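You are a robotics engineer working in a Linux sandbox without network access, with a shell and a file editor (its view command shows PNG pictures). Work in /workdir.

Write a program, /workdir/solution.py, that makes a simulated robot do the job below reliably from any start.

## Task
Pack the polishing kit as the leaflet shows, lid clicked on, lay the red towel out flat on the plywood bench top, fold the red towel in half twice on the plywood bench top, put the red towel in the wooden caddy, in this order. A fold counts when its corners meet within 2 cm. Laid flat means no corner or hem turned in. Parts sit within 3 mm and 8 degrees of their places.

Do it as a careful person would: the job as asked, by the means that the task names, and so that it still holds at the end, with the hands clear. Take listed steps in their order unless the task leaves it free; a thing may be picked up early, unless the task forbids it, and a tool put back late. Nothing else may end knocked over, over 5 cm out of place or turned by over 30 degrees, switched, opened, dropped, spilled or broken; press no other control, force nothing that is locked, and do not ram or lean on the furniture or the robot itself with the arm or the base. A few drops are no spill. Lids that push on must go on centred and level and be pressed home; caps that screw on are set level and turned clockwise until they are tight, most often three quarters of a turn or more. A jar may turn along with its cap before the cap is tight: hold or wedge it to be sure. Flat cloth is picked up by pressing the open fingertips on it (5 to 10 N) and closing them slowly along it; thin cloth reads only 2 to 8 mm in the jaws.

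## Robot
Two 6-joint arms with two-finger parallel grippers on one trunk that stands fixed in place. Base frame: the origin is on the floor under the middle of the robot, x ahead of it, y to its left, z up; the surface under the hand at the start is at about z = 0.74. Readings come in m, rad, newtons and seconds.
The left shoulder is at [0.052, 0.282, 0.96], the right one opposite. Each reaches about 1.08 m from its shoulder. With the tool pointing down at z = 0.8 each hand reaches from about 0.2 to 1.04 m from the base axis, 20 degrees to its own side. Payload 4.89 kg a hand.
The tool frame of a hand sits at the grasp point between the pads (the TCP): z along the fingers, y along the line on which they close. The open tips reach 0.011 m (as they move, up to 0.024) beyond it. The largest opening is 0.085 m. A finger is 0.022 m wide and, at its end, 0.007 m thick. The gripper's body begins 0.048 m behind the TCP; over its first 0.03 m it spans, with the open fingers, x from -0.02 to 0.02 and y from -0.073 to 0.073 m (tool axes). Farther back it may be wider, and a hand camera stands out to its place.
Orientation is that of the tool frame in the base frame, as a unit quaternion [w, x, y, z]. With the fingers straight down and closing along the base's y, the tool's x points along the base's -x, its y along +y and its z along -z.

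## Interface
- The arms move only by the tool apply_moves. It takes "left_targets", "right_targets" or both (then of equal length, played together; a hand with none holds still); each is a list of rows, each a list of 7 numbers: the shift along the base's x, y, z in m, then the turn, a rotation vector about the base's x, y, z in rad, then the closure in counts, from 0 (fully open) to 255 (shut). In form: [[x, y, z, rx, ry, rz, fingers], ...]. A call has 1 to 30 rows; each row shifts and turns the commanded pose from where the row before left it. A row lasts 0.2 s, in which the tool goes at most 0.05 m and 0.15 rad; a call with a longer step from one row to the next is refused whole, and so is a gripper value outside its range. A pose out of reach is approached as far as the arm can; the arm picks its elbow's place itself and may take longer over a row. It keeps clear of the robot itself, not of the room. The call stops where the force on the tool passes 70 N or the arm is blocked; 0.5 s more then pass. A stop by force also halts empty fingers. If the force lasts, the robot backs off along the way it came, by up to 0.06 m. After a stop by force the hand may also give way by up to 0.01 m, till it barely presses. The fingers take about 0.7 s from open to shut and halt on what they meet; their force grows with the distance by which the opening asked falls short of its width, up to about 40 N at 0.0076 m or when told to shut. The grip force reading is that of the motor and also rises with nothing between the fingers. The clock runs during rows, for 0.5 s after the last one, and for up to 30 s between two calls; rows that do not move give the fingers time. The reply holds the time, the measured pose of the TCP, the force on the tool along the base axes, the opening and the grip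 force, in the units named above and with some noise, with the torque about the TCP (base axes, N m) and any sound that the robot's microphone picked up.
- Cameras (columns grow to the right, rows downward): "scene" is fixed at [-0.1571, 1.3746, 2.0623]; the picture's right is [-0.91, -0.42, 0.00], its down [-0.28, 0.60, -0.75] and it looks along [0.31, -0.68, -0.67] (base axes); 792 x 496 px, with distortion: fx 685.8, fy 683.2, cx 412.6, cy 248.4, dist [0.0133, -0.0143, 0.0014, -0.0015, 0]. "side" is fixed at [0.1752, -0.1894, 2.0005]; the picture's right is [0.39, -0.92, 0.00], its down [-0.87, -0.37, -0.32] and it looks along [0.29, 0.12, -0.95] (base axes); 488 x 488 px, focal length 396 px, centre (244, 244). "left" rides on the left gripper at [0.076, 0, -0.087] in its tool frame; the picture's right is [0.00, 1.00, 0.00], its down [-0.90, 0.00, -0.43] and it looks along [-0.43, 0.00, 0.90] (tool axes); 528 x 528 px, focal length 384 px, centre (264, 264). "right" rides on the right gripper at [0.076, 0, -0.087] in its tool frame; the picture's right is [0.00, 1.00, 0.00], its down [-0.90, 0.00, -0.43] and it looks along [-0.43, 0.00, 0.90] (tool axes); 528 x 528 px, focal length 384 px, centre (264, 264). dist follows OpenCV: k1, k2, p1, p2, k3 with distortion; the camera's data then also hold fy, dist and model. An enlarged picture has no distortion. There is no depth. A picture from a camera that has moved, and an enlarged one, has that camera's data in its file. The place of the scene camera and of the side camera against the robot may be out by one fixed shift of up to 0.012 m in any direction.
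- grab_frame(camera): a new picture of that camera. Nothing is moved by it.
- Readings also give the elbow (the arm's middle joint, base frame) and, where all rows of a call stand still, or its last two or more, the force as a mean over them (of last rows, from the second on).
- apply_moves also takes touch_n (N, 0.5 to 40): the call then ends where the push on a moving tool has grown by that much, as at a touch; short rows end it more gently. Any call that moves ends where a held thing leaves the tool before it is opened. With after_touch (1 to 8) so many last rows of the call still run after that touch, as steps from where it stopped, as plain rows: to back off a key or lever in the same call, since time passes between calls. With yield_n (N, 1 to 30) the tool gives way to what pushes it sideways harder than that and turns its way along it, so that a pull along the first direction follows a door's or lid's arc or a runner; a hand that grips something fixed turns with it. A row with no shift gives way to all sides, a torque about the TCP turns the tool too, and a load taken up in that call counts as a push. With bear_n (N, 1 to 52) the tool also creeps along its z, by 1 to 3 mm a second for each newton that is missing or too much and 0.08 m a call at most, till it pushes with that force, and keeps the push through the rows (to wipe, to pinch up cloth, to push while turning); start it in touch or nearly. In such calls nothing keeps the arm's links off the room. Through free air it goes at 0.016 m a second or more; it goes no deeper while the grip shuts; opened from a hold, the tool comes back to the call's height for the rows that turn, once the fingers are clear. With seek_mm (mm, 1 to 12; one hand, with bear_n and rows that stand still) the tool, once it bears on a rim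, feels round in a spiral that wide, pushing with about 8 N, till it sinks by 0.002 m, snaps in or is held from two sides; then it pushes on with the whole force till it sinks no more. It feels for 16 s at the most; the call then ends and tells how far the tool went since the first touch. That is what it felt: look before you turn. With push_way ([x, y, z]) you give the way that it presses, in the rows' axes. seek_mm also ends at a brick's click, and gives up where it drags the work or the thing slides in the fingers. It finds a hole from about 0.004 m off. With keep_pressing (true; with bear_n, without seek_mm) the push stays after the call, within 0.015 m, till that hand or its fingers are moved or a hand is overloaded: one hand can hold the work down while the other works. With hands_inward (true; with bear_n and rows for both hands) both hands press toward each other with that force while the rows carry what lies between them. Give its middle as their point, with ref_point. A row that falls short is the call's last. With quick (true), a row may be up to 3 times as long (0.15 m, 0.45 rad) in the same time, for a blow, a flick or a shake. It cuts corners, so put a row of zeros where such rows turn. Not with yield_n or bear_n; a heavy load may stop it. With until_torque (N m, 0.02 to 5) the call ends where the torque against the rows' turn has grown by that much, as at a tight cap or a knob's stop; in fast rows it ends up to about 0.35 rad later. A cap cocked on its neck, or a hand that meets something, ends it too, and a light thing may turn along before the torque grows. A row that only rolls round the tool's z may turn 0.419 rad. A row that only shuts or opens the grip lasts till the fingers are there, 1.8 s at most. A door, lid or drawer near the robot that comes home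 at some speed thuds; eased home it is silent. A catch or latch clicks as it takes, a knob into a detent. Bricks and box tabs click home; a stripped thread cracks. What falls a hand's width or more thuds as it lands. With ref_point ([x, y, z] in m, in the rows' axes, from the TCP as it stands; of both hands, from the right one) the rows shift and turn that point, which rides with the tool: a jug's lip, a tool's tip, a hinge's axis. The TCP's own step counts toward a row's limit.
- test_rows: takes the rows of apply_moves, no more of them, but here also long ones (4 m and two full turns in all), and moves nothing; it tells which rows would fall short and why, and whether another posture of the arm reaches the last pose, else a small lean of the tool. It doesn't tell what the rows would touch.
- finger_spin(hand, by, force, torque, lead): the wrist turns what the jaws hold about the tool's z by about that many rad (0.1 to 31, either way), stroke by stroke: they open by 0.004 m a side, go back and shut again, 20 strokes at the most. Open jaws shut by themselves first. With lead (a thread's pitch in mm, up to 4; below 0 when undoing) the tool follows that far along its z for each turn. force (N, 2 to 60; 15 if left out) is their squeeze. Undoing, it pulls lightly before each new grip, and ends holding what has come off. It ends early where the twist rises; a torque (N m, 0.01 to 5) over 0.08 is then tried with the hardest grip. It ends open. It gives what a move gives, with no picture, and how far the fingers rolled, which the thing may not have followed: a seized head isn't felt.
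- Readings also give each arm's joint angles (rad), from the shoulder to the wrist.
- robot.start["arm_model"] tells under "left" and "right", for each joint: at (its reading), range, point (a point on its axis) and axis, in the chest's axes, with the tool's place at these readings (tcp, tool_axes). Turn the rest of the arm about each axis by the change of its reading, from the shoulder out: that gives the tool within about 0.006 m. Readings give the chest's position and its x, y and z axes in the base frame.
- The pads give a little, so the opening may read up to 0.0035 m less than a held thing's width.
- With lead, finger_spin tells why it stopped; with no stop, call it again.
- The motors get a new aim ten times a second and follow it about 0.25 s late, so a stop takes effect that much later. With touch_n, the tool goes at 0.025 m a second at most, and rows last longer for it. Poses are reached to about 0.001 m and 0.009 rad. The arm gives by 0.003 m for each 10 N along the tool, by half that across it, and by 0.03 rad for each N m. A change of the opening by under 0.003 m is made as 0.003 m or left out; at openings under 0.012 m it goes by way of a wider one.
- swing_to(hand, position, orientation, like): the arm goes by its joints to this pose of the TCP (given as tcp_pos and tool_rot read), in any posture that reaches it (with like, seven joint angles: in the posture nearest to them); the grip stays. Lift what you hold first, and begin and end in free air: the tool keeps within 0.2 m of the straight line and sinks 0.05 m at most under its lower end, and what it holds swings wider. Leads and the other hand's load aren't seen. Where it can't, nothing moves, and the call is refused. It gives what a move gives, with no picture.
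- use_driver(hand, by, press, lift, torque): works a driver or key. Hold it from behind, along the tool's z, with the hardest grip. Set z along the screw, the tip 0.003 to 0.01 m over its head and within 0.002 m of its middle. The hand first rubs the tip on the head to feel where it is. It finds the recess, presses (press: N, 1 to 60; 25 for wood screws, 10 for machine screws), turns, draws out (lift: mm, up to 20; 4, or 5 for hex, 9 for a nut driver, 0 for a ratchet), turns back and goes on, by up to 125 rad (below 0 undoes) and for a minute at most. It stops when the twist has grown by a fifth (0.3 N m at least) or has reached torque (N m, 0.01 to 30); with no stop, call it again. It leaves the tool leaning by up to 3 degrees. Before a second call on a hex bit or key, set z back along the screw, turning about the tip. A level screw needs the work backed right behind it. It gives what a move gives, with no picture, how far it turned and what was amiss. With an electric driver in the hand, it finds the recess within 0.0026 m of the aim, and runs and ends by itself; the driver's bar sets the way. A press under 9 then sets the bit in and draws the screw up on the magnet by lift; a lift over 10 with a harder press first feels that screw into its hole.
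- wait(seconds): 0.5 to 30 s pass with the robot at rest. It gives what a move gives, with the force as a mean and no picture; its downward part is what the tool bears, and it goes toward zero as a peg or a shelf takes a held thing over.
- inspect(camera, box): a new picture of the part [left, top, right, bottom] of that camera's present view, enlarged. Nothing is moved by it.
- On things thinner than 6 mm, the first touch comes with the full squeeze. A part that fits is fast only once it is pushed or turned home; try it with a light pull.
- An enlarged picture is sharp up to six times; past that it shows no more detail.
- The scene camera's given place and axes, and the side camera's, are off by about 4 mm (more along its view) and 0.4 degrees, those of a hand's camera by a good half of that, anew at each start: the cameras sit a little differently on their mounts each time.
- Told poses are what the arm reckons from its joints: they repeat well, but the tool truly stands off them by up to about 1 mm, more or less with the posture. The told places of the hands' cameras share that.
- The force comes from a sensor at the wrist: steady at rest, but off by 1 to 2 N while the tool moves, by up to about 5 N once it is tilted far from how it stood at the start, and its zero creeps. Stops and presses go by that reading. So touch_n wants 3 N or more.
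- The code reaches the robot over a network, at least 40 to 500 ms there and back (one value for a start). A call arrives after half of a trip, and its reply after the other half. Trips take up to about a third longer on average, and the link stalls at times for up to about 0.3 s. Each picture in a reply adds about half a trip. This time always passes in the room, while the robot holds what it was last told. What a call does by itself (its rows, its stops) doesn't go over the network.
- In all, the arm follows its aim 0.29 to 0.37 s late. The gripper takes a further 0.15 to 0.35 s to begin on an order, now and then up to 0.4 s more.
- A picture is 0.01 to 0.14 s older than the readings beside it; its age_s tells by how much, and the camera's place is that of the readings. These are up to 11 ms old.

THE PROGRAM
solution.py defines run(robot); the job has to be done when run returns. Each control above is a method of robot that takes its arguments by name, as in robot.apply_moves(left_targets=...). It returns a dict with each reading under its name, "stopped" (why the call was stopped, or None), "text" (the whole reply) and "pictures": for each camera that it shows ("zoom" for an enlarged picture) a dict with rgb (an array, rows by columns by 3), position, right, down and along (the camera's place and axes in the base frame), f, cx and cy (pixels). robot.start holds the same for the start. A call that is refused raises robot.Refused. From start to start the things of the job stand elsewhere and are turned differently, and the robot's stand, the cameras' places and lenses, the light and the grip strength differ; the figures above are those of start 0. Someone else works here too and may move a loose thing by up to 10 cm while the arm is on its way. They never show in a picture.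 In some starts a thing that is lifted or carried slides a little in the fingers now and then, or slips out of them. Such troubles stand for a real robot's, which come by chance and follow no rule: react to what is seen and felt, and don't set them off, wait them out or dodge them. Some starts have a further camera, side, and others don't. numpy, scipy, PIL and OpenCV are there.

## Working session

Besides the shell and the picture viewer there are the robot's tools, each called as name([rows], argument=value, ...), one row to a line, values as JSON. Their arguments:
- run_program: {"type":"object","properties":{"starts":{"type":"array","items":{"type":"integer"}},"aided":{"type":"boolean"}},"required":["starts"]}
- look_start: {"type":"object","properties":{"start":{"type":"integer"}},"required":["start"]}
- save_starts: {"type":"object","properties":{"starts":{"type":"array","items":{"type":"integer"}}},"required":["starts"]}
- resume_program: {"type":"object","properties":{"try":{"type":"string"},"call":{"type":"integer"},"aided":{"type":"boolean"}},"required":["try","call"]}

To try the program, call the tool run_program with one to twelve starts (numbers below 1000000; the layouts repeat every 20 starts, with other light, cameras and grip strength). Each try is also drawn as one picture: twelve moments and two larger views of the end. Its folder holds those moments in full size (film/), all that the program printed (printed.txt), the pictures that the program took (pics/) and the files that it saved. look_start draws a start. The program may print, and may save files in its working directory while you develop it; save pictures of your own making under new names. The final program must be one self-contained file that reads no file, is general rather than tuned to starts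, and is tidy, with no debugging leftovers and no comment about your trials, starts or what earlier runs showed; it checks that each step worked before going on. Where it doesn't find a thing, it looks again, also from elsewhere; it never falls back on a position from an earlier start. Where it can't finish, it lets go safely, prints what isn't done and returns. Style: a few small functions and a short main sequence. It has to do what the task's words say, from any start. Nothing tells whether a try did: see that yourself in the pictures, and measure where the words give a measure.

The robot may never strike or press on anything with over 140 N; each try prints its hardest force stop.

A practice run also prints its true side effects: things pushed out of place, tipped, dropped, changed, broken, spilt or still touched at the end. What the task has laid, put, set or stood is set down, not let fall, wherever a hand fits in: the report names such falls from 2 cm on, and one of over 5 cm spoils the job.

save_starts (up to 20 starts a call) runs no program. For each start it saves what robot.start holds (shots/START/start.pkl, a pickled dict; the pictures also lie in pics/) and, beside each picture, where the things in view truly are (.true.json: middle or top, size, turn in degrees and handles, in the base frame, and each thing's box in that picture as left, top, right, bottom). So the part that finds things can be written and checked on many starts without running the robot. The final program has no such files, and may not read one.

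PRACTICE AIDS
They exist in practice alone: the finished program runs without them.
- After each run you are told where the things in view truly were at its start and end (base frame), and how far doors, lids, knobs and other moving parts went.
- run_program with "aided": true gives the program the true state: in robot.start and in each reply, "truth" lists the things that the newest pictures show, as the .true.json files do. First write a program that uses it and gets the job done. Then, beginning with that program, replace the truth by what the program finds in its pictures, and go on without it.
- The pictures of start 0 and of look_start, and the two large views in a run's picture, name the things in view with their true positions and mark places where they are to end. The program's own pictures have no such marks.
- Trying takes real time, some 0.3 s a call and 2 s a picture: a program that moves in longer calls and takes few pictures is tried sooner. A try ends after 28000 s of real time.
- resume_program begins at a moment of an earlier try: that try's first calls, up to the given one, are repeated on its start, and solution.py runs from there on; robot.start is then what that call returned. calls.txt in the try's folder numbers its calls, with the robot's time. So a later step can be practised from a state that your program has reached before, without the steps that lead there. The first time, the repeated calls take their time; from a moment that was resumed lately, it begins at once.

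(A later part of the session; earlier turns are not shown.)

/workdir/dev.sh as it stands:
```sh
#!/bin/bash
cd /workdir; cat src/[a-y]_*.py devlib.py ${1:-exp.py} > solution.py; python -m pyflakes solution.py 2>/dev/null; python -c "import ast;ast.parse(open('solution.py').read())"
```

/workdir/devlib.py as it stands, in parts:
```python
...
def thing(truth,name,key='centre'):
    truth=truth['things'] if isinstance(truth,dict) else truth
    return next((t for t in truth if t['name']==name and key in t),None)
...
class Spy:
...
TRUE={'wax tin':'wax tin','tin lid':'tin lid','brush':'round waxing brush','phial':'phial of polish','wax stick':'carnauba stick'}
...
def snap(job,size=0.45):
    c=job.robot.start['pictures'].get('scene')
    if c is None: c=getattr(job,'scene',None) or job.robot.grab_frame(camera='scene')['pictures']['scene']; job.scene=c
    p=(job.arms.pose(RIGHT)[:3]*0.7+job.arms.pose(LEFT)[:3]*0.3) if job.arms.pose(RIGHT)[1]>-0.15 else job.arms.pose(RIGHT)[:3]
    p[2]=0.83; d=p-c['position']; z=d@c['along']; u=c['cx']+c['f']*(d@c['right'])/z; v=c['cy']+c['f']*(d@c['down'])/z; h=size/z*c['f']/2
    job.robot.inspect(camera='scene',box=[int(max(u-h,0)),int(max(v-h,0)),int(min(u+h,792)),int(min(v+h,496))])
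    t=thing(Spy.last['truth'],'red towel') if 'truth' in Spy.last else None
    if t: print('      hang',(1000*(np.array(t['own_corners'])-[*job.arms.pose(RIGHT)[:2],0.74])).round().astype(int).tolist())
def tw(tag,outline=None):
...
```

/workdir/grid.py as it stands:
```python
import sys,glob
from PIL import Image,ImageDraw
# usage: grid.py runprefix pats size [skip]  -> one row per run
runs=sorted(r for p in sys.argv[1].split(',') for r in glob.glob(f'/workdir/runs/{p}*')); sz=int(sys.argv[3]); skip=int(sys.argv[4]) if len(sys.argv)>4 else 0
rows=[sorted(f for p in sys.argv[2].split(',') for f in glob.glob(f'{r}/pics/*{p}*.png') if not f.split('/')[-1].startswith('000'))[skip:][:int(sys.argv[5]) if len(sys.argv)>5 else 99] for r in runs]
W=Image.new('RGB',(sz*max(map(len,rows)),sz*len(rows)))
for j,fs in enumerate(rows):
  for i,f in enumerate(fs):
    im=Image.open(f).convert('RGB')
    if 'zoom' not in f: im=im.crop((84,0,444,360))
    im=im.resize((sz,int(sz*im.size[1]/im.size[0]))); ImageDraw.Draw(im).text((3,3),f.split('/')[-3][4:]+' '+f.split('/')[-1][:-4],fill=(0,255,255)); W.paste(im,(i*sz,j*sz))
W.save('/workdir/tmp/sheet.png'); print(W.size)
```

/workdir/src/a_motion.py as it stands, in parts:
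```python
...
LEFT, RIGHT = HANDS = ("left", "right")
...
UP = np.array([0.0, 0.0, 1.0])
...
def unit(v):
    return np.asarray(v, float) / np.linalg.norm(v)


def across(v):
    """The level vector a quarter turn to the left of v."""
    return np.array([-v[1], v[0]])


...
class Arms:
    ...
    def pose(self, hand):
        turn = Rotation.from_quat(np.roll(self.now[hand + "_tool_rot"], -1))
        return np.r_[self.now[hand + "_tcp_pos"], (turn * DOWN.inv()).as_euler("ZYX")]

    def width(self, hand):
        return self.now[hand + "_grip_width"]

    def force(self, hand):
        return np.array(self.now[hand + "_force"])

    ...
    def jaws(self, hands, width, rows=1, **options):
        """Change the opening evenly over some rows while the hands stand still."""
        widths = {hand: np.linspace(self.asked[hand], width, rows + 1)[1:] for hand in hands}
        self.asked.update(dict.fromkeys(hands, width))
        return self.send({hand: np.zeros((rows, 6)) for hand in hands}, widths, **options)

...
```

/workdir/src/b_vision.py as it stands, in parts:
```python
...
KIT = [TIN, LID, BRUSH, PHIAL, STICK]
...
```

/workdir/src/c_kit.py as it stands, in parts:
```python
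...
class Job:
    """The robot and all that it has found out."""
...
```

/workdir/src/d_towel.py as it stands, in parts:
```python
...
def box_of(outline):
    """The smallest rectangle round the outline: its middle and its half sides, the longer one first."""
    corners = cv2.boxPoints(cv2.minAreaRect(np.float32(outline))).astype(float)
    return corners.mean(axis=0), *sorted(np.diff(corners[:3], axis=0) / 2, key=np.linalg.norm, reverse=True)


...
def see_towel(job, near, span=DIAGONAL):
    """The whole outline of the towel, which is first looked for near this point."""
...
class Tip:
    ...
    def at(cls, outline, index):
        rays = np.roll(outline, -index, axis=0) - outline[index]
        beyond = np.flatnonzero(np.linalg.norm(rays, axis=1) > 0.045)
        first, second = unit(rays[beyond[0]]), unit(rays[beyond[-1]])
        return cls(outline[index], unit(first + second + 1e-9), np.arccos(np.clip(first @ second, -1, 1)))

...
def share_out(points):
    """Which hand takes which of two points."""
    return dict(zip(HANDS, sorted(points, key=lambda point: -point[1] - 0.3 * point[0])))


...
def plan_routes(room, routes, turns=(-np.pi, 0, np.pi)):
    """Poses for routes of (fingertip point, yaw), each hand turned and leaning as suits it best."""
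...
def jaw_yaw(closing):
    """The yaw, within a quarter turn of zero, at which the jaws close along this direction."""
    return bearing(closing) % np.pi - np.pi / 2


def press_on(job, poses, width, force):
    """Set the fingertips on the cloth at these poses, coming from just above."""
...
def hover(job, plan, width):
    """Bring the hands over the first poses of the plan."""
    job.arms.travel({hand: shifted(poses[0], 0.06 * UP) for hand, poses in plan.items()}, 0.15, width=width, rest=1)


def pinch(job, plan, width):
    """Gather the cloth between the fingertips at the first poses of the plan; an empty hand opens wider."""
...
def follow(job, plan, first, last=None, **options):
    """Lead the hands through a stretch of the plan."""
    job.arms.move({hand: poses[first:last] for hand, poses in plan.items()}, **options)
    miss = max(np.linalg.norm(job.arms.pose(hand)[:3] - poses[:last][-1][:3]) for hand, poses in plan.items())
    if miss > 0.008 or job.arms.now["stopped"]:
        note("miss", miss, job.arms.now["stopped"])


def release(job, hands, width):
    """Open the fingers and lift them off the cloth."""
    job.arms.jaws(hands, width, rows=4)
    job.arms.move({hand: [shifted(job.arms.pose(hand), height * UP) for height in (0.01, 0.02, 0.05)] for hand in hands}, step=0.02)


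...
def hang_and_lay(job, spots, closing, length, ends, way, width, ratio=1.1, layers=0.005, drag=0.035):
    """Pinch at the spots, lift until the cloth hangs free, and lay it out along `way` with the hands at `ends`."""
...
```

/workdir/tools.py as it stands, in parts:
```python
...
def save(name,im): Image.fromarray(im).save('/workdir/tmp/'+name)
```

run_program(starts=[1,7,8,11], aided=true)

```text
start 1: the program ran to its end; ended at 150 s after 56 calls; force stops 0; side effects: none; picture: runs/020_start1/film.png
truly, at the start (base frame, m): wooden caddy middle [0.749, -0.358, 0.755], turned -2.0 degrees; wax tin middle [0.777, -0.127, 0.755], turned -88.0 degrees; round waxing brush middle [0.739, -0.043, 0.776], turned 24.0 degrees; phial of polish middle [0.561, -0.261, 0.776], turned -47.0 degrees; carnauba stick middle [0.521, -0.15, 0.765], turned 50.0 degrees; tin lid middle [0.668, -0.132, 0.745], turned -139.0 degrees; red towel middle [0.634, 0.195, 0.744], its own corners [[0.594, 0.167, 0.742], [0.493, 0.013, 0.741], [0.634, 0.237, 0.742], [0.787, 0.369, 0.741]], 68% lying open; plywood bench top top [0.79, -0.035, 0.74], turned -90.0 degrees; wooden caddy top [0.748, -0.395, 0.745], turned -2.0 degrees
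truly, at the end (base frame, m): wooden caddy middle [0.749, -0.358, 0.755], turned -2.0 degrees; wax tin middle [0.777, -0.127, 0.755], turned -88.0 degrees; round waxing brush middle [0.739, -0.043, 0.776], turned 24.0 degrees; phial of polish middle [0.561, -0.261, 0.776], turned -47.0 degrees; carnauba stick middle [0.521, -0.15, 0.765], turned 50.0 degrees; tin lid middle [0.668, -0.132, 0.745], turned -139.0 degrees; red towel middle [0.63, 0.208, 0.742], its own corners [[0.453, 0.246, 0.742], [0.454, 0.241, 0.741], [0.769, 0.321, 0.741], [0.768, 0.326, 0.745]], 51% lying open; plywood bench top top [0.79, -0.035, 0.74], turned -90.0 degrees; wooden caddy top [0.748, -0.395, 0.745], turned -2.0 degrees
#6 TW spread open 0.680 top 25 01,12,23,30,02,13: 184 264 202 279 80 461 box 438 x 217 fill 0.731 area 0.655
#6 [1.61, 1.64, 2.22, 2.17]
#6 plan 0.086 (0.018, [0.88, -0.0]) (0.018, [0.88, -0.0])
#10 pinch 0 ('l', 0.0, 0.0013) ('r', 0.0021, 0.0015)
#11 ! apply_moves stopped in row 2 (left hand): the held thing left the tool; the commanded pose is now the measured one []
#15 pinch 0.008 ('l', 0.0024, 0.0015)
#21 TW spread open 0.410 top 31 01,12,23,30,02,13: 243 245 245 244 226 433 box 395 x 199 fill 0.513 area 0.381
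#21 [1.55, 1.42, 1.61, 1.59]
#21 plan 0.088 (0.018, [-0.0, -0.1]) (0.019, [0.4, -0.0])
#28 TW spread open 0.970 top 15 01,12,23,30,02,13: 323 314 321 318 463 439 box 327 x 321 fill 0.941 area 0.933
#28 [1.59, 1.57, 1.48, 1.64]
#28 plan 0.090 (0.02, [-0.0, -0.0]) (0.02, [-0.0, -0.0])
#35 TW spread open 0.990 top 8 01,12,23,30,02,13: 325 323 327 324 457 463 box 327 x 324 fill 0.953 area 0.956
#35 [1.57, 1.51, 1.64, 1.59]
#35 TW flat open 0.990 top 8 01,12,23,30,02,13: 325 323 327 324 457 463 
#35 bias [0.4 0.2]
#43 TW flat open 0.990 top 8 01,12,23,30,02,13: 325 323 327 324 457 463 
#43 bias [ 0.2 -2.4]
#43 plan 0.090 (0.02, [0.08, -0.0]) (0.02, [0.08, -0.0])
#47 pinch 0 ('l', 0.0032, 0.0016) ('r', 0.0021, 0.0016)
      hang [[-21, 1, 25], [-14, -14, 27], [301, 49, 27], [291, 89, 25]]
#56 TW fold1 open 0.510 top 14 01,12,23,30,02,13: 5 325 5 325 324 325 box 329 x 164 fill 0.959 area 0.489
       [[0, 0, 2], [1, -5, 1], [316, 75, 1], [315, 80, 5]]

start 7: the program ran to its end; ended at 120 s after 51 calls; force stops 0; side effects: none; picture: runs/020_start7/film.png
truly, at the start (base frame, m): wooden caddy middle [0.691, -0.268, 0.755], turned -91.0 degrees; wax tin middle [0.771, -0.011, 0.755], turned 172.0 degrees; round waxing brush middle [0.864, -0.079, 0.776], turned -67.0 degrees; phial of polish middle [0.599, -0.038, 0.776], turned 176.0 degrees; carnauba stick middle [0.666, -0.061, 0.765], turned 42.0 degrees; tin lid middle [0.766, -0.098, 0.745], turned 88.0 degrees; red towel middle [0.695, 0.205, 0.744], its own corners [[0.652, 0.18, 0.742], [0.539, 0.035, 0.741], [0.698, 0.247, 0.742], [0.861, 0.366, 0.741]], 68% lying open; plywood bench top top [0.84, 0.015, 0.74], turned -90.0 degrees; wooden caddy top [0.655, -0.268, 0.745], turned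 -91.0 degrees
truly, at the end (base frame, m): wooden caddy middle [0.691, -0.268, 0.755], turned -91.0 degrees; wax tin middle [0.771, -0.011, 0.755], turned 172.0 degrees; round waxing brush middle [0.864, -0.079, 0.776], turned -67.0 degrees; phial of polish middle [0.599, -0.038, 0.776], turned 176.0 degrees; carnauba stick middle [0.666, -0.061, 0.765], turned 42.0 degrees; tin lid middle [0.766, -0.098, 0.745], turned 88.0 degrees; red towel middle [0.674, 0.21, 0.742], its own corners [[0.492, 0.231, 0.741], [0.498, 0.261, 0.741], [0.821, 0.323, 0.741], [0.807, 0.326, 0.743]], 53% lying open; plywood bench top top [0.84, 0.015, 0.74], turned -90.0 degrees; wooden caddy top [0.655, -0.268, 0.745], turned -91.0 degrees
#6 TW spread open 0.680 top 25 01,12,23,30,02,13: 183 264 201 279 81 461 box 438 x 216 fill 0.729 area 0.652
#6 [1.59, 1.59, 2.19, 2.23]
#6 plan 0.087 (0.018, [0.8, -0.0]) (0.018, [0.8, -0.0])
#10 pinch 0 ('l', 0.002, 0.0013) ('r', 0.0012, 0.0015)
#16 TW spread open 0.450 top 39 01,12,23,30,02,13: 249 249 246 263 251 437 box 383 x 223 fill 0.509 area 0.411
#16 [1.46, 1.33, 1.64, 1.62]
#16 plan 0.088 (0.02, [-0.0, -0.0]) (0.018, [0.4, -0.1])
#23 TW spread open 0.970 top 14 01,12,23,30,02,13: 325 323 320 328 465 451 box 326 x 322 fill 0.943 area 0.931
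#23 [1.64, 1.55, 1.44, 1.62]
#23 plan 0.089 (0.02, [-0.0, -0.0]) (0.019, [-0.4, -0.0])
#30 TW spread open 1.000 top 4 01,12,23,30,02,13: 328 326 328 328 460 465 box 325 x 323 fill 0.969 area 0.958
#30 [1.57, 1.57, 1.68, 1.57]
#30 TW flat open 1.000 top 4 01,12,23,30,02,13: 328 326 328 328 460 465 
#30 bias [-1.5  1.5]
#38 TW flat open 1.000 top 4 01,12,23,30,02,13: 328 326 328 328 460 465 
#38 bias [-0.   0.5]
#38 plan 0.088 (0.02, [-0.01, -0.0]) (0.018, [-0.01, -0.1])
#42 pinch 0 ('l', 0.0032, 0.0013) ('r', 0.006, 0.002)
      hang [[-25, 6, 35], [-9, 0, 5], [310, 54, 28], [296, 76, 24]]
#51 TW fold1 open 0.530 top 14 01,12,23,30,02,13: 30 328 14 329 341 315 box 335 x 172 fill 0.911 area 0.497
       [[0, 0, 1], [6, 30, 1], [329, 92, 1], [315, 95, 3]]

start 8: the program ran to its end; ended at 152 s after 56 calls; force stops 0; side effects: none; picture: runs/020_start8/film.png
truly, at the start (base frame, m): wooden caddy middle [0.721, -0.292, 0.755], turned 104.0 degrees; wax tin middle [0.878, -0.03, 0.755], turned -172.0 degrees; round waxing brush middle [0.534, -0.042, 0.776], turned -161.0 degrees; phial of polish middle [0.717, 0.006, 0.776], turned 72.0 degrees; carnauba stick middle [0.634, -0.023, 0.765], turned -69.0 degrees; tin lid middle [0.731, -0.092, 0.745], turned 98.0 degrees; red towel middle [0.719, 0.257, 0.744], its own corners [[0.676, 0.234, 0.742], [0.555, 0.095, 0.741], [0.725, 0.299, 0.742], [0.893, 0.409, 0.741]], 67% lying open; plywood bench top top [0.84, 0.015, 0.74], turned -90.0 degrees; wooden caddy top [0.757, -0.283, 0.745], turned 104.0 degrees
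truly, at the end (base frame, m): wooden caddy middle [0.721, -0.292, 0.755], turned 104.0 degrees; wax tin middle [0.878, -0.03, 0.755], turned -172.0 degrees; round waxing brush middle [0.534, -0.042, 0.776], turned -161.0 degrees; phial of polish middle [0.717, 0.006, 0.776], turned 72.0 degrees; carnauba stick middle [0.634, -0.023, 0.765], turned -69.0 degrees; tin lid middle [0.731, -0.092, 0.745], turned 98.0 degrees; red towel middle [0.677, 0.208, 0.744], its own corners [[0.493, 0.227, 0.746], [0.521, 0.2, 0.741], [0.825, 0.317, 0.741], [0.806, 0.321, 0.749]], 48% lying open; plywood bench top top [0.84, 0.015, 0.74], turned -90.0 degrees; wooden caddy top [0.757, -0.283, 0.745], turned 104.0 degrees
#6 TW spread open 0.670 top 26 01,12,23,30,02,13: 184 265 200 278 81 461 box 438 x 216 fill 0.731 area 0.654
#6 [1.62, 1.62, 2.21, 2.24]
#6 plan 0.087 (0.019, [0.74, -0.0]) (0.019, [0.74, -0.0])
#10 pinch 0 ('l', 0.0, 0.0012) ('r', 0.0021, 0.0011)
#15 pinch 0.008 ('l', 0.0046, 0.0012)
#21 TW spread open 0.410 top 31 01,12,23,30,02,13: 240 246 255 258 224 447 box 409 x 198 fill 0.492 area 0.377
#21 [1.42, 1.39, 1.61, 1.57]
#21 plan 0.082 (0.018, [-0.8, -0.0]) (0.014, [0.8, -0.3])
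#28 TW spread open 0.970 top 10 01,12,23,30,02,13: 324 327 327 323 463 457 box 327 x 321 fill 0.943 area 0.933
#28 [1.66, 1.57, 1.48, 1.53]
#28 plan 0.090 (0.02, [-0.0, -0.0]) (0.02, [-0.0, -0.0])
#35 TW spread open 0.990 top 5 01,12,23,30,02,13: 327 328 328 327 461 465 box 325 x 324 fill 0.958 area 0.952
#35 [1.53, 1.53, 1.66, 1.57]
#35 TW flat open 0.990 top 5 01,12,23,30,02,13: 327 328 328 327 461 465 
#35 bias [-0.8  5.2]
#43 TW flat open 0.990 top 5 01,12,23,30,02,13: 327 328 328 327 461 465 
#43 bias [-0.6  1.6]
#43 plan 0.081 (0.02, [-0.03, -0.0]) (0.012, [-0.03, -0.5])
#47 pinch 0 ('l', 0.0024, 0.001) ('r', 0.0021, 0.0016)
#48 miss 0.166 None
      hang [[-16, 73, 1], [-3, -111, 1], [324, -99, 1], [309, 81, 1]]
#56 TW fold1 open 0.480 top 16 01,12,23,30,02,13: 38 325 19 326 343 309 box 348 x 158 fill 0.882 area 0.458
       [[0, 0, 6], [28, -27, 1], [332, 90, 1], [313, 94, 9]]

start 11: the program ran to its end; ended at 154 s after 56 calls; force stops 0; side effects: none; picture: runs/020_start11/film.png
truly, at the start (base frame, m): wooden caddy middle [0.684, -0.364, 0.755], turned -31.0 degrees; wax tin middle [0.761, -0.022, 0.755], turned -90.0 degrees; round waxing brush middle [0.59, -0.049, 0.776], turned 129.0 degrees; phial of polish middle [0.5, -0.086, 0.776], turned -31.0 degrees; carnauba stick middle [0.521, -0.033, 0.765], turned -73.0 degrees; tin lid middle [0.789, -0.106, 0.745], turned 138.0 degrees; red towel middle [0.668, 0.24, 0.744], its own corners [[0.622, 0.222, 0.742], [0.485, 0.099, 0.741], [0.678, 0.28, 0.742], [0.858, 0.37, 0.741]], 68% lying open; plywood bench top top [0.79, 0.015, 0.74], turned -90.0 degrees; wooden caddy top [0.665, -0.395, 0.745], turned -31.0 degrees
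truly, at the end (base frame, m): wooden caddy middle [0.684, -0.364, 0.755], turned -31.0 degrees; wax tin middle [0.761, -0.022, 0.755], turned -90.0 degrees; round waxing brush middle [0.59, -0.049, 0.776], turned 129.0 degrees; phial of polish middle [0.5, -0.086, 0.776], turned -31.0 degrees; carnauba stick middle [0.521, -0.033, 0.765], turned -73.0 degrees; tin lid middle [0.789, -0.106, 0.745], turned 138.0 degrees; red towel middle [0.631, 0.208, 0.742], its own corners [[0.451, 0.245, 0.742], [0.454, 0.237, 0.741], [0.772, 0.319, 0.741], [0.769, 0.326, 0.745]], 51% lying open; plywood bench top top [0.79, 0.015, 0.74], turned -90.0 degrees; wooden caddy top [0.665, -0.395, 0.745], turned -31.0 degrees
#6 TW spread open 0.680 top 25 01,12,23,30,02,13: 184 264 201 278 80 461 box 444 x 219 fill 0.730 area 0.669
#6 [1.59, 1.59, 2.22, 2.24]
#6 plan 0.087 (0.019, [0.63, -0.0]) (0.019, [0.63, -0.0])
#10 pinch 0 ('l', 0.0, 0.0008) ('r', 0.0017, 0.0019)
#15 pinch 0.008 ('l', 0.0027, 0.001)
#21 TW spread open 0.410 top 31 01,12,23,30,02,13: 243 256 246 250 222 445 box 420 x 199 fill 0.481 area 0.380
#21 [1.46, 1.37, 1.61, 1.57]
#21 plan 0.087 (0.018, [-0.4, -0.1]) (0.019, [0.4, -0.0])
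#28 TW spread open 0.960 top 15 01,12,23,30,02,13: 327 327 320 315 461 451 box 327 x 326 fill 0.941 area 0.946
#28 [1.64, 1.55, 1.41, 1.51]
#28 plan 0.090 (0.02, [-0.0, -0.0]) (0.02, [-0.0, -0.0])
#35 TW spread open 0.980 top 8 01,12,23,30,02,13: 327 327 325 324 460 461 box 326 x 326 fill 0.960 area 0.965
#35 [1.53, 1.46, 1.61, 1.57]
#35 TW flat open 0.980 top 8 01,12,23,30,02,13: 327 327 325 324 460 461 
#35 bias [-0.2 -1.1]
#43 TW flat open 0.980 top 8 01,12,23,30,02,13: 327 327 325 324 460 461 
#43 bias [-0.6 -0. ]
#43 plan 0.082 (0.02, [-0.16, -0.0]) (0.012, [-0.16, -0.5])
#47 pinch 0 ('l', 0.0023, 0.0009) ('r', 0.0036, 0.0016)
      hang [[-13, 8, 26], [-4, -13, 27], [312, 60, 27], [302, 94, 28]]
#56 TW fold1 open 0.510 top 16 01,12,23,30,02,13: 8 328 7 328 329 327 box 331 x 165 fill 0.955 area 0.493
       [[0, 0, 2], [3, -8, 1], [321, 74, 1], [318, 81, 5]]
```

```bash
cd /workdir; python grid.py 020 left,zoom 200 1
```

```text
(2000, 800)
```

View /workdir/tmp/sheet.png

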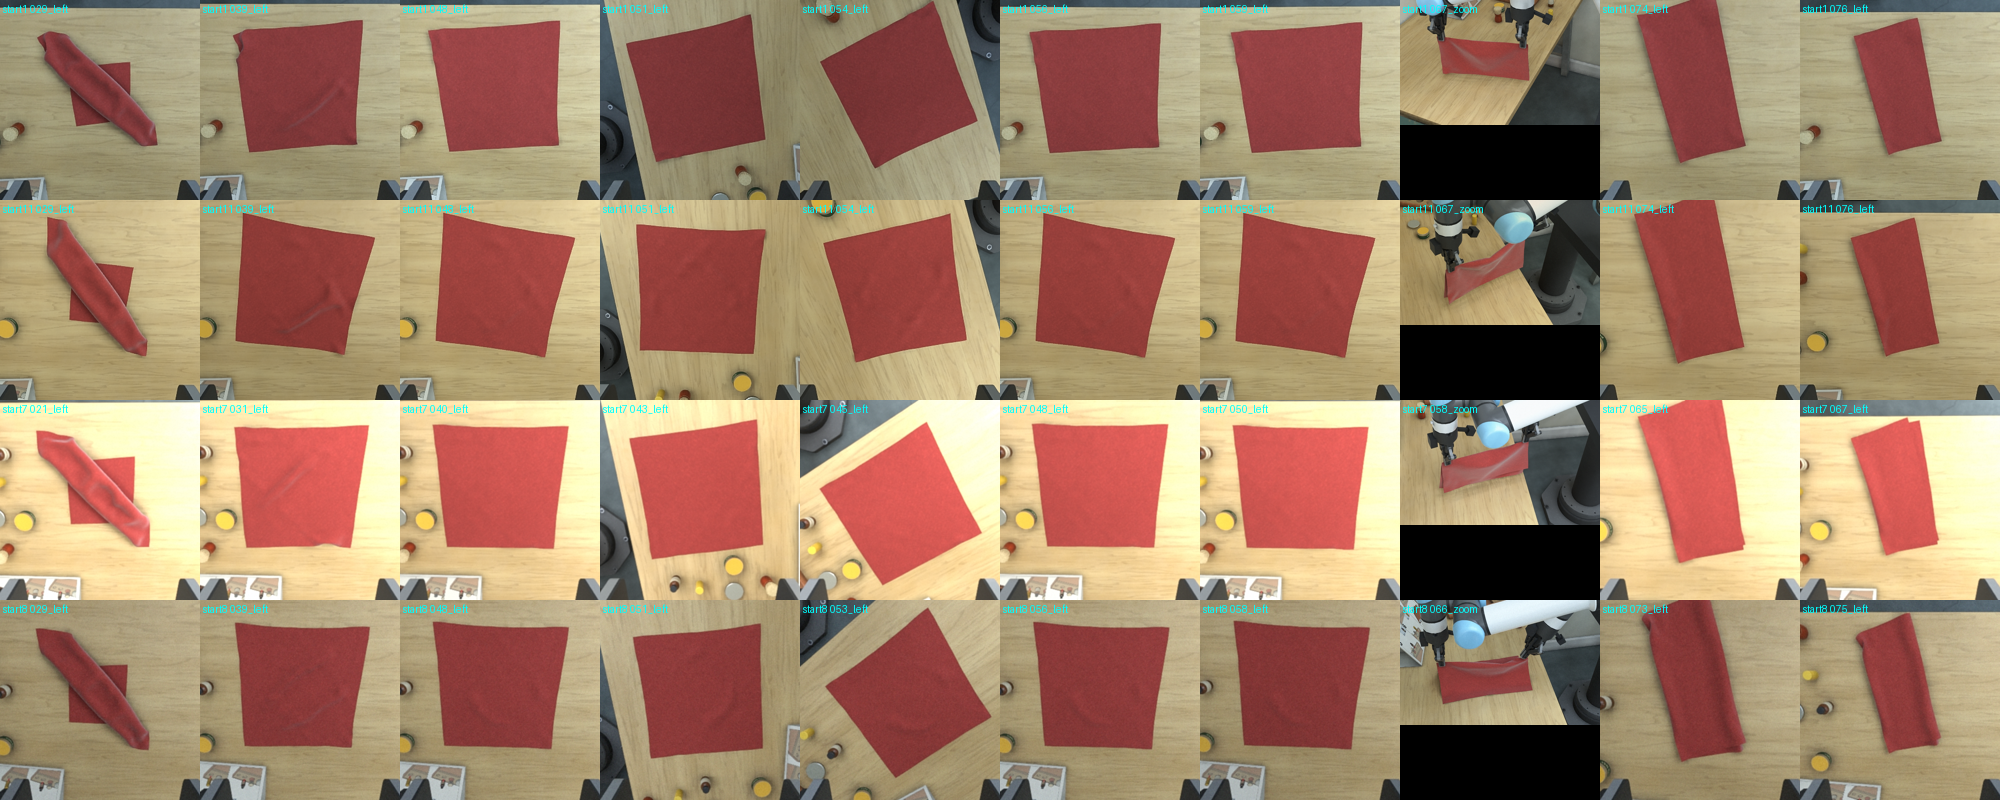

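```bash
cd /workdir; python - <<'E'
from PIL import Image
import glob
a=Image.open('runs/019_start8/pics/022_left.png').crop((110,50,260,200)).resize((750,750),Image.BICUBIC)
b=Image.open(sorted(glob.glob('runs/019_start7/pics/*left.png'))[-1]).crop((90,20,350,280)).resize((750,750),Image.BICUBIC)
W=Image.new('RGB',(1500,750)); W.paste(a,(0,0)); W.paste(b,(750,0)); W.save('tmp/a.png')
E
```

```text
(no output)
```

View /workdir/tmp/a.png

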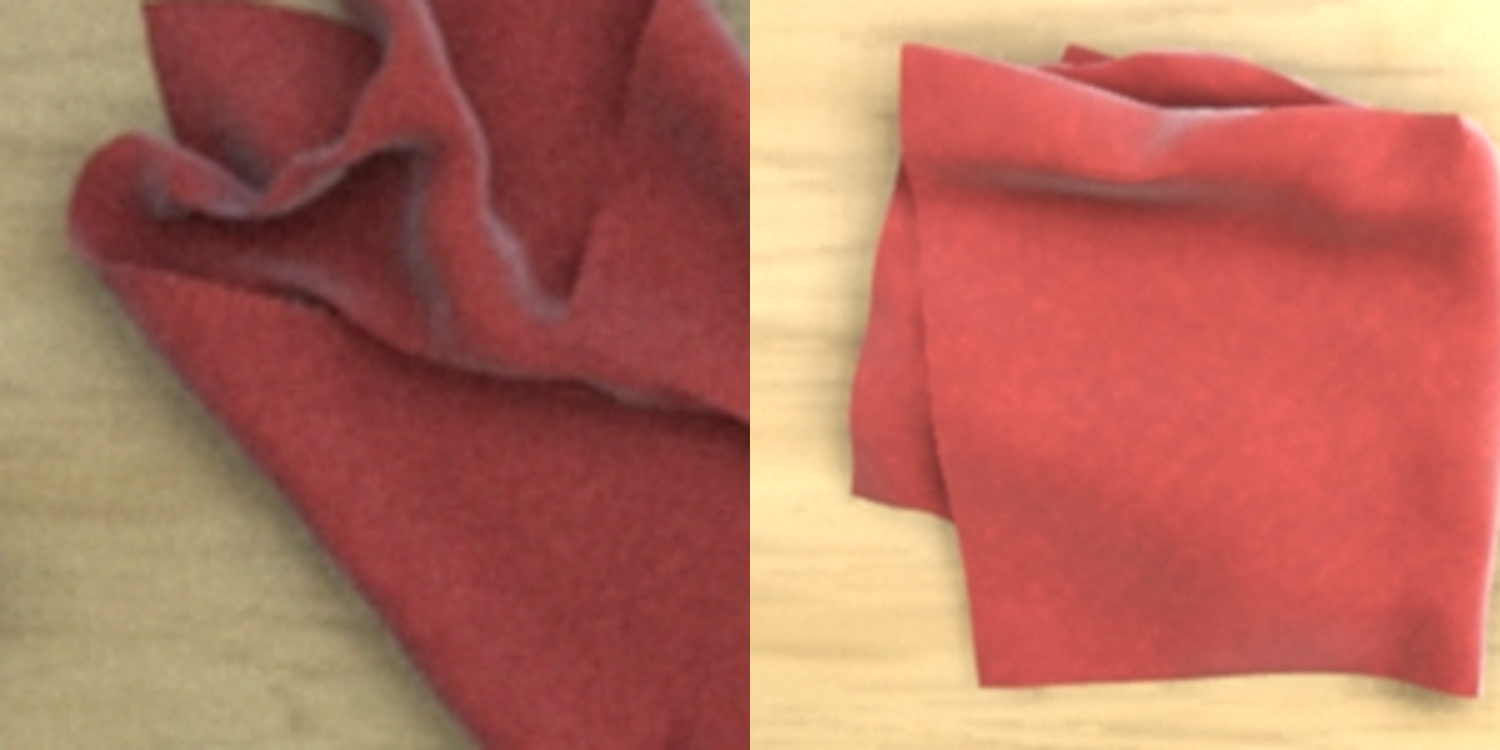

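```bash
cd /workdir && cat >> devlib.py <<'E'
def quick(robot):
    job=Job(Spy(robot)); job.packed=list(KIT)
    tr=job.robot.grab_frame(camera='scene')['truth']; T=lambda n,k='centre':thing(tr,n,k)
    job.scene=Spy.last['pictures']['scene']
    room=job.room; b=T('plywood bench top','top'); room.front=b['top'][0]-0.34; room.wall=b['top'][1]-0.595; room.leaflet=room.front+0.45
    c=T('wooden caddy'); room.caddy=np.array([*c['centre'][:2],np.radians(c['yaw'])])
    for p in KIT:
        t=T(TRUE[p.name])
        if t: room.places[p]=(np.array([*t['centre'][:2],t['foot_top_z'][0]]),UP)
    return job
E
cat > exp.py <<'E'
V=1
def run(robot):
    job=quick(robot); room=job.room; arms=job.arms
    o=see_towel(job,(room.front+0.2,0.22)); c=tw('fold1',o)
    m,a,b=box_of(o); a=a*np.sign(a[0]); A=unit(a)
    if V==1:
        spots=share_out([m+s*(b-0.022*unit(b)) for s in (1,-1)])
        hang_and_lay(job,spots,a,0.15,{h:p+A*0.1 for h,p in spots.items()},A,0.05,layers=0.008,drag=0.07)
    if V in (2,3):
        ins=0.028 if V==2 else 0.02; side=0.022 if V==2 else 0.03
        spots=share_out([m-a+ins*A+s*(b-side*unit(b)) for s in (1,-1)])
        R=np.linalg.norm(a)-ins; yaw=jaw_yaw(a if V==2 else b)
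        T=np.linspace(0,np.pi,9)
        routes={h:[(at(p+A*R*(1-np.cos(t)),0.75*R*np.sin(t)+0.012*t/np.pi),yaw) for t in T] for h,p in spots.items()}
        plan=plan_routes(room,routes)
        pinch(job,plan,0.04); follow(job,plan,1,5,step=0.015); snap(job); follow(job,plan,5,step=0.015); snap(job)
        release(job,HANDS,0.04)
    o=see_towel(job,m+0.08*A,0.28); c=tw('fold2',o)
E
./dev.sh
```

```text
(no output)
```

resume_program(try="020_start1", call=56, aided=true)

```text
start 1: the program ran to its end; ended at 200 s after 16 calls; force stops 0; side effects: none; picture: runs/021_start1/film.png
truly, at the start (base frame, m): wooden caddy middle [0.749, -0.358, 0.755], turned -2.0 degrees; wax tin middle [0.777, -0.127, 0.755], turned -88.0 degrees; round waxing brush middle [0.739, -0.043, 0.776], turned 24.0 degrees; phial of polish middle [0.561, -0.261, 0.776], turned -47.0 degrees; carnauba stick middle [0.521, -0.15, 0.765], turned 50.0 degrees; tin lid middle [0.668, -0.132, 0.745], turned -139.0 degrees; red towel middle [0.634, 0.195, 0.744], its own corners [[0.594, 0.167, 0.742], [0.493, 0.013, 0.741], [0.634, 0.237, 0.742], [0.787, 0.369, 0.741]], 68% lying open; plywood bench top top [0.79, -0.035, 0.74], turned -90.0 degrees; wooden caddy top [0.748, -0.395, 0.745], turned -2.0 degrees
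truly, at the end (base frame, m): wooden caddy middle [0.749, -0.358, 0.755], turned -2.0 degrees; wax tin middle [0.777, -0.127, 0.755], turned -88.0 degrees; round waxing brush middle [0.739, -0.043, 0.776], turned 24.0 degrees; phial of polish middle [0.561, -0.261, 0.776], turned -47.0 degrees; carnauba stick middle [0.521, -0.15, 0.765], turned 50.0 degrees; tin lid middle [0.668, -0.132, 0.745], turned -139.0 degrees; red towel middle [0.668, 0.218, 0.744], its own corners [[0.566, 0.285, 0.741], [0.555, 0.256, 0.741], [0.583, 0.277, 0.742], [0.595, 0.284, 0.741]], 29% lying open; plywood bench top top [0.79, -0.035, 0.74], turned -90.0 degrees; wooden caddy top [0.748, -0.395, 0.745], turned -2.0 degrees
#3 TW fold1 open 0.510 top 14 01,12,23,30,02,13: 5 325 5 325 324 325 box 329 x 163 fill 0.962 area 0.489
       [[0, 0, 2], [1, -5, 1], [316, 75, 1], [315, 80, 5]]
#3 plan 0.081 (0.017, [-1.33, -0.0]) (0.013, [1.81, -0.2])
#7 pinch 0 ('l', 0.0084, 0.0025) ('r', 0.0056, 0.0016)
      hang [[-62, 143, 30], [-43, 118, 9], [-44, 134, 33], [-18, 141, 39]]
#16 TW fold2 open 0.290 top 23 01,12,23,30,02,13: 31 34 13 29 18 48 box 187 x 169 fill 0.906 area 0.271
       [[0, 0, 1], [-11, -29, 1], [17, -8, 2], [29, -1, 1]]
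```

```bash
cd /workdir; sed -i 's/^V=.*/V=2/' exp.py; ./dev.sh
```

```text
(no output)
```

resume_program(try="020_start1", call=56, aided=true)

```text
start 1: the program ran to its end; ended at 196 s after 15 calls; force stops 0; side effects: none; picture: runs/022_start1/film.png
truly, at the start (base frame, m): wooden caddy middle [0.749, -0.358, 0.755], turned -2.0 degrees; wax tin middle [0.777, -0.127, 0.755], turned -88.0 degrees; round waxing brush middle [0.739, -0.043, 0.776], turned 24.0 degrees; phial of polish middle [0.561, -0.261, 0.776], turned -47.0 degrees; carnauba stick middle [0.521, -0.15, 0.765], turned 50.0 degrees; tin lid middle [0.668, -0.132, 0.745], turned -139.0 degrees; red towel middle [0.634, 0.195, 0.744], its own corners [[0.594, 0.167, 0.742], [0.493, 0.013, 0.741], [0.634, 0.237, 0.742], [0.787, 0.369, 0.741]], 68% lying open; plywood bench top top [0.79, -0.035, 0.74], turned -90.0 degrees; wooden caddy top [0.748, -0.395, 0.745], turned -2.0 degrees
truly, at the end (base frame, m): wooden caddy middle [0.749, -0.358, 0.755], turned -2.0 degrees; wax tin middle [0.777, -0.127, 0.755], turned -88.0 degrees; round waxing brush middle [0.739, -0.043, 0.776], turned 24.0 degrees; phial of polish middle [0.561, -0.261, 0.776], turned -47.0 degrees; carnauba stick middle [0.521, -0.15, 0.765], turned 50.0 degrees; tin lid middle [0.668, -0.132, 0.745], turned -139.0 degrees; red towel middle [0.711, 0.224, 0.745], its own corners [[0.73, 0.315, 0.747], [0.641, 0.171, 0.756], [0.754, 0.321, 0.741], [0.751, 0.327, 0.744]], 23% lying open; plywood bench top top [0.79, -0.035, 0.74], turned -90.0 degrees; wooden caddy top [0.748, -0.395, 0.745], turned -2.0 degrees
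#3 TW fold1 open 0.510 top 14 01,12,23,30,02,13: 5 325 5 325 324 325 box 329 x 164 fill 0.961 area 0.489
       [[0, 0, 2], [1, -5, 1], [316, 75, 1], [315, 80, 5]]
#3 plan 0.078 (0.017, [-1.33, -0.0]) (0.01, [1.82, -0.4])
#7 pinch 0 ('l', 0.0024, 0.0025) ('r', 0.0038, 0.002)
      hang [[-45, 145, 95], [-88, 10, 1], [106, 181, 1], [102, 186, 5]]
      hang [[-48, 144, 7], [-138, -2, 16], [-27, 148, 1], [-30, 154, 3]]
#15 TW fold2 open 0.230 top 28 01,12,23,30,02,13: 169 187 6 24 24 190 box 172 x 152 fill 0.880 area 0.218
       [[0, 0, 7], [-89, -144, 16], [24, 6, 1], [21, 12, 4]]
```

```bash
cd /workdir; sed -i 's/^V=.*/V=3/' exp.py; ./dev.sh
```

```text
(no output)
```

resume_program(try="020_start1", call=56, aided=true)

```text
start 1: the program ran to its end; ended at 209 s after 20 calls; force stops 0; side effects: none; picture: runs/023_start1/film.png
truly, at the start (base frame, m): wooden caddy middle [0.749, -0.358, 0.755], turned -2.0 degrees; wax tin middle [0.777, -0.127, 0.755], turned -88.0 degrees; round waxing brush middle [0.739, -0.043, 0.776], turned 24.0 degrees; phial of polish middle [0.561, -0.261, 0.776], turned -47.0 degrees; carnauba stick middle [0.521, -0.15, 0.765], turned 50.0 degrees; tin lid middle [0.668, -0.132, 0.745], turned -139.0 degrees; red towel middle [0.634, 0.195, 0.744], its own corners [[0.594, 0.167, 0.742], [0.493, 0.013, 0.741], [0.634, 0.237, 0.742], [0.787, 0.369, 0.741]], 68% lying open; plywood bench top top [0.79, -0.035, 0.74], turned -90.0 degrees; wooden caddy top [0.748, -0.395, 0.745], turned -2.0 degrees
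truly, at the end (base frame, m): wooden caddy middle [0.749, -0.358, 0.755], turned -2.0 degrees; wax tin middle [0.777, -0.127, 0.755], turned -88.0 degrees; round waxing brush middle [0.739, -0.043, 0.776], turned 24.0 degrees; phial of polish middle [0.561, -0.261, 0.776], turned -47.0 degrees; carnauba stick middle [0.521, -0.15, 0.765], turned 50.0 degrees; tin lid middle [0.668, -0.132, 0.745], turned -139.0 degrees; red towel middle [0.732, 0.228, 0.747], its own corners [[0.745, 0.294, 0.765], [0.696, 0.166, 0.761], [0.762, 0.32, 0.741], [0.754, 0.326, 0.745]], 23% lying open; plywood bench top top [0.79, -0.035, 0.74], turned -90.0 degrees; wooden caddy top [0.748, -0.395, 0.745], turned -2.0 degrees
#3 TW fold1 open 0.510 top 14 01,12,23,30,02,13: 5 325 5 325 324 325 box 329 x 164 fill 0.961 area 0.489
       [[0, 0, 2], [1, -5, 1], [316, 75, 1], [315, 80, 5]]
#3 plan 0.053 (0.011, [0.24, 0.6]) (0.011, [0.24, -0.6])
#7 pinch 0 ('l', 0.0, 0.0018) ('r', 0.0056, 0.0029)
#12 pinch 0.008 ('l', 0.0035, 0.0013)
      hang [[-14, 103, 136], [-9, -10, 2], [132, 166, 1], [124, 172, 4]]
      hang [[-14, 104, 35], [-75, -23, 20], [-9, 131, 1], [-17, 137, 5]]
#20 TW fold2 open 0.230 top 36 01,12,23,30,02,13: 137 167 10 33 31 170 box 165 x 156 fill 0.899 area 0.218
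       [[0, 0, 25], [-49, -128, 21], [17, 26, 1], [9, 32, 5]]
```

```bash
cd /workdir; python grid.py 021,022,023 left,zoom 450 1
```

```text
(1800, 1350)
```

View /workdir/tmp/sheet.png

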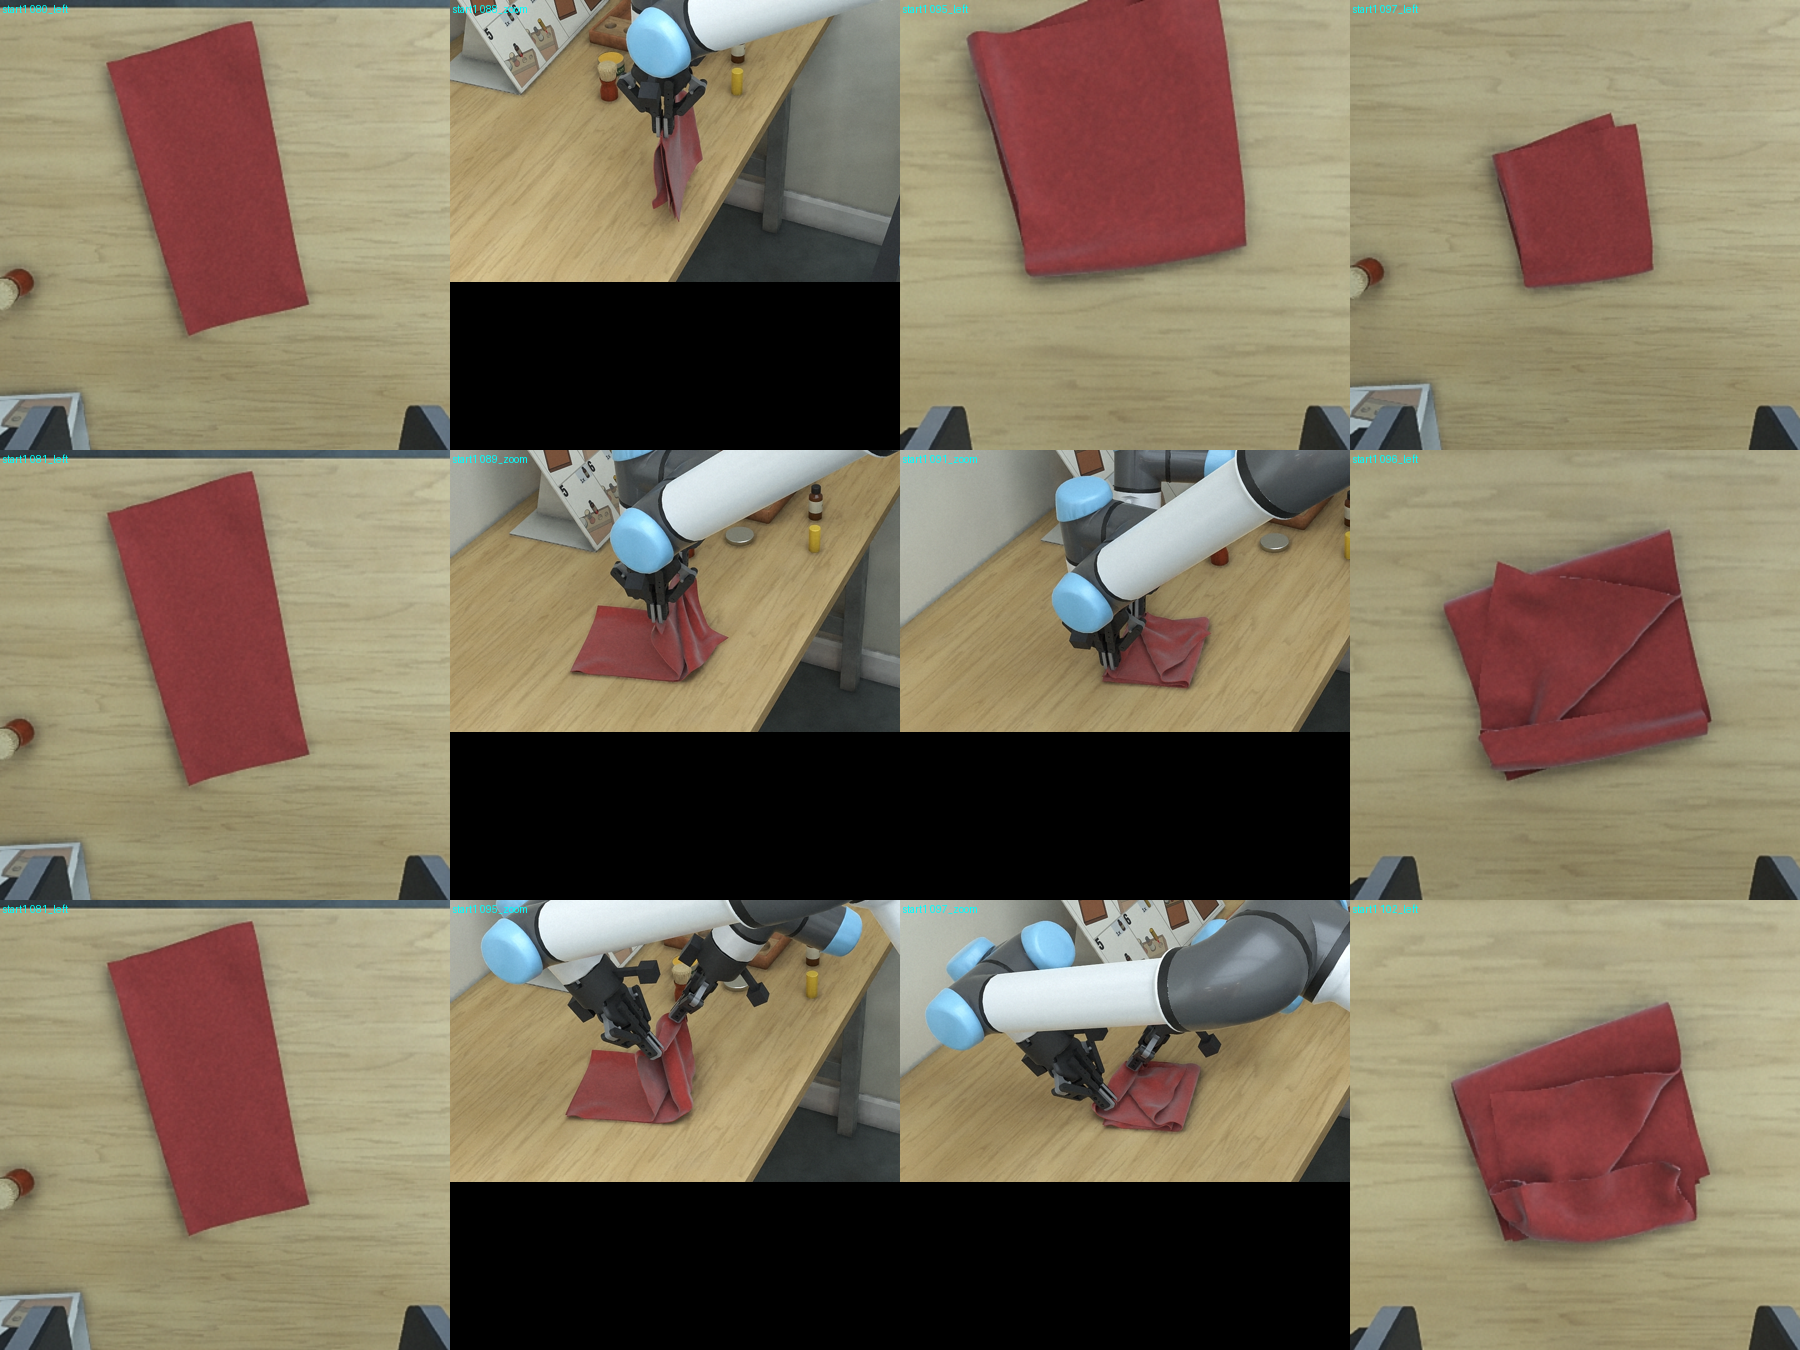

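```bash
cd /workdir; cat > exp.py <<'E'
W,F,STEP=0.05,7,0.005
def run(robot):
    job=quick(robot); room=job.room; arms=job.arms
    C=lambda:np.array(thing(Spy.last['truth'],'red towel')['own_corners'])[:,:2]
    c=C(); A=unit(c[2]+c[3]-c[0]-c[1]); B=across(A); m=c.mean(0)
    spots={LEFT:m-0.025*B,RIGHT:m-0.14*B}
    plan=plan_routes(room,{h:[(at(p),jaw_yaw(A))] for h,p in spots.items()})
    hover(job,plan,W); 
    def state(tag):
        out=[]
        for h in HANDS:
            p=arms.pose(h); tq=np.array(arms.now[h+'_torque'])
            out.append('%s w %.1f z %.1f roll %.1f Fz %.1f FA %.1f TB %.3f'%(h[0],1000*arms.width(h),1000*(p[2]-plan[h][0][2]),1000*p[5],arms.force(h)[2],arms.force(h)[:2]@A,tq[:2]@B))
        print(tag,' | '.join(out),end=' ')
    state('air'); print()
    press_on(job,{h:p[0] for h,p in plan.items()},W,F); state('on'); print()
    for w in np.arange(W-STEP,-0.001,-STEP):
        arms.jaws(HANDS,max(w,0),rows=1,bear_n=F,push_way=[0,0,-1]); state('%.0f'%(1000*w))
        job.robot.grab_frame(camera='left'); print(((C()-c)@A*1000).round())
E
./dev.sh
```

```text
(no output)
```

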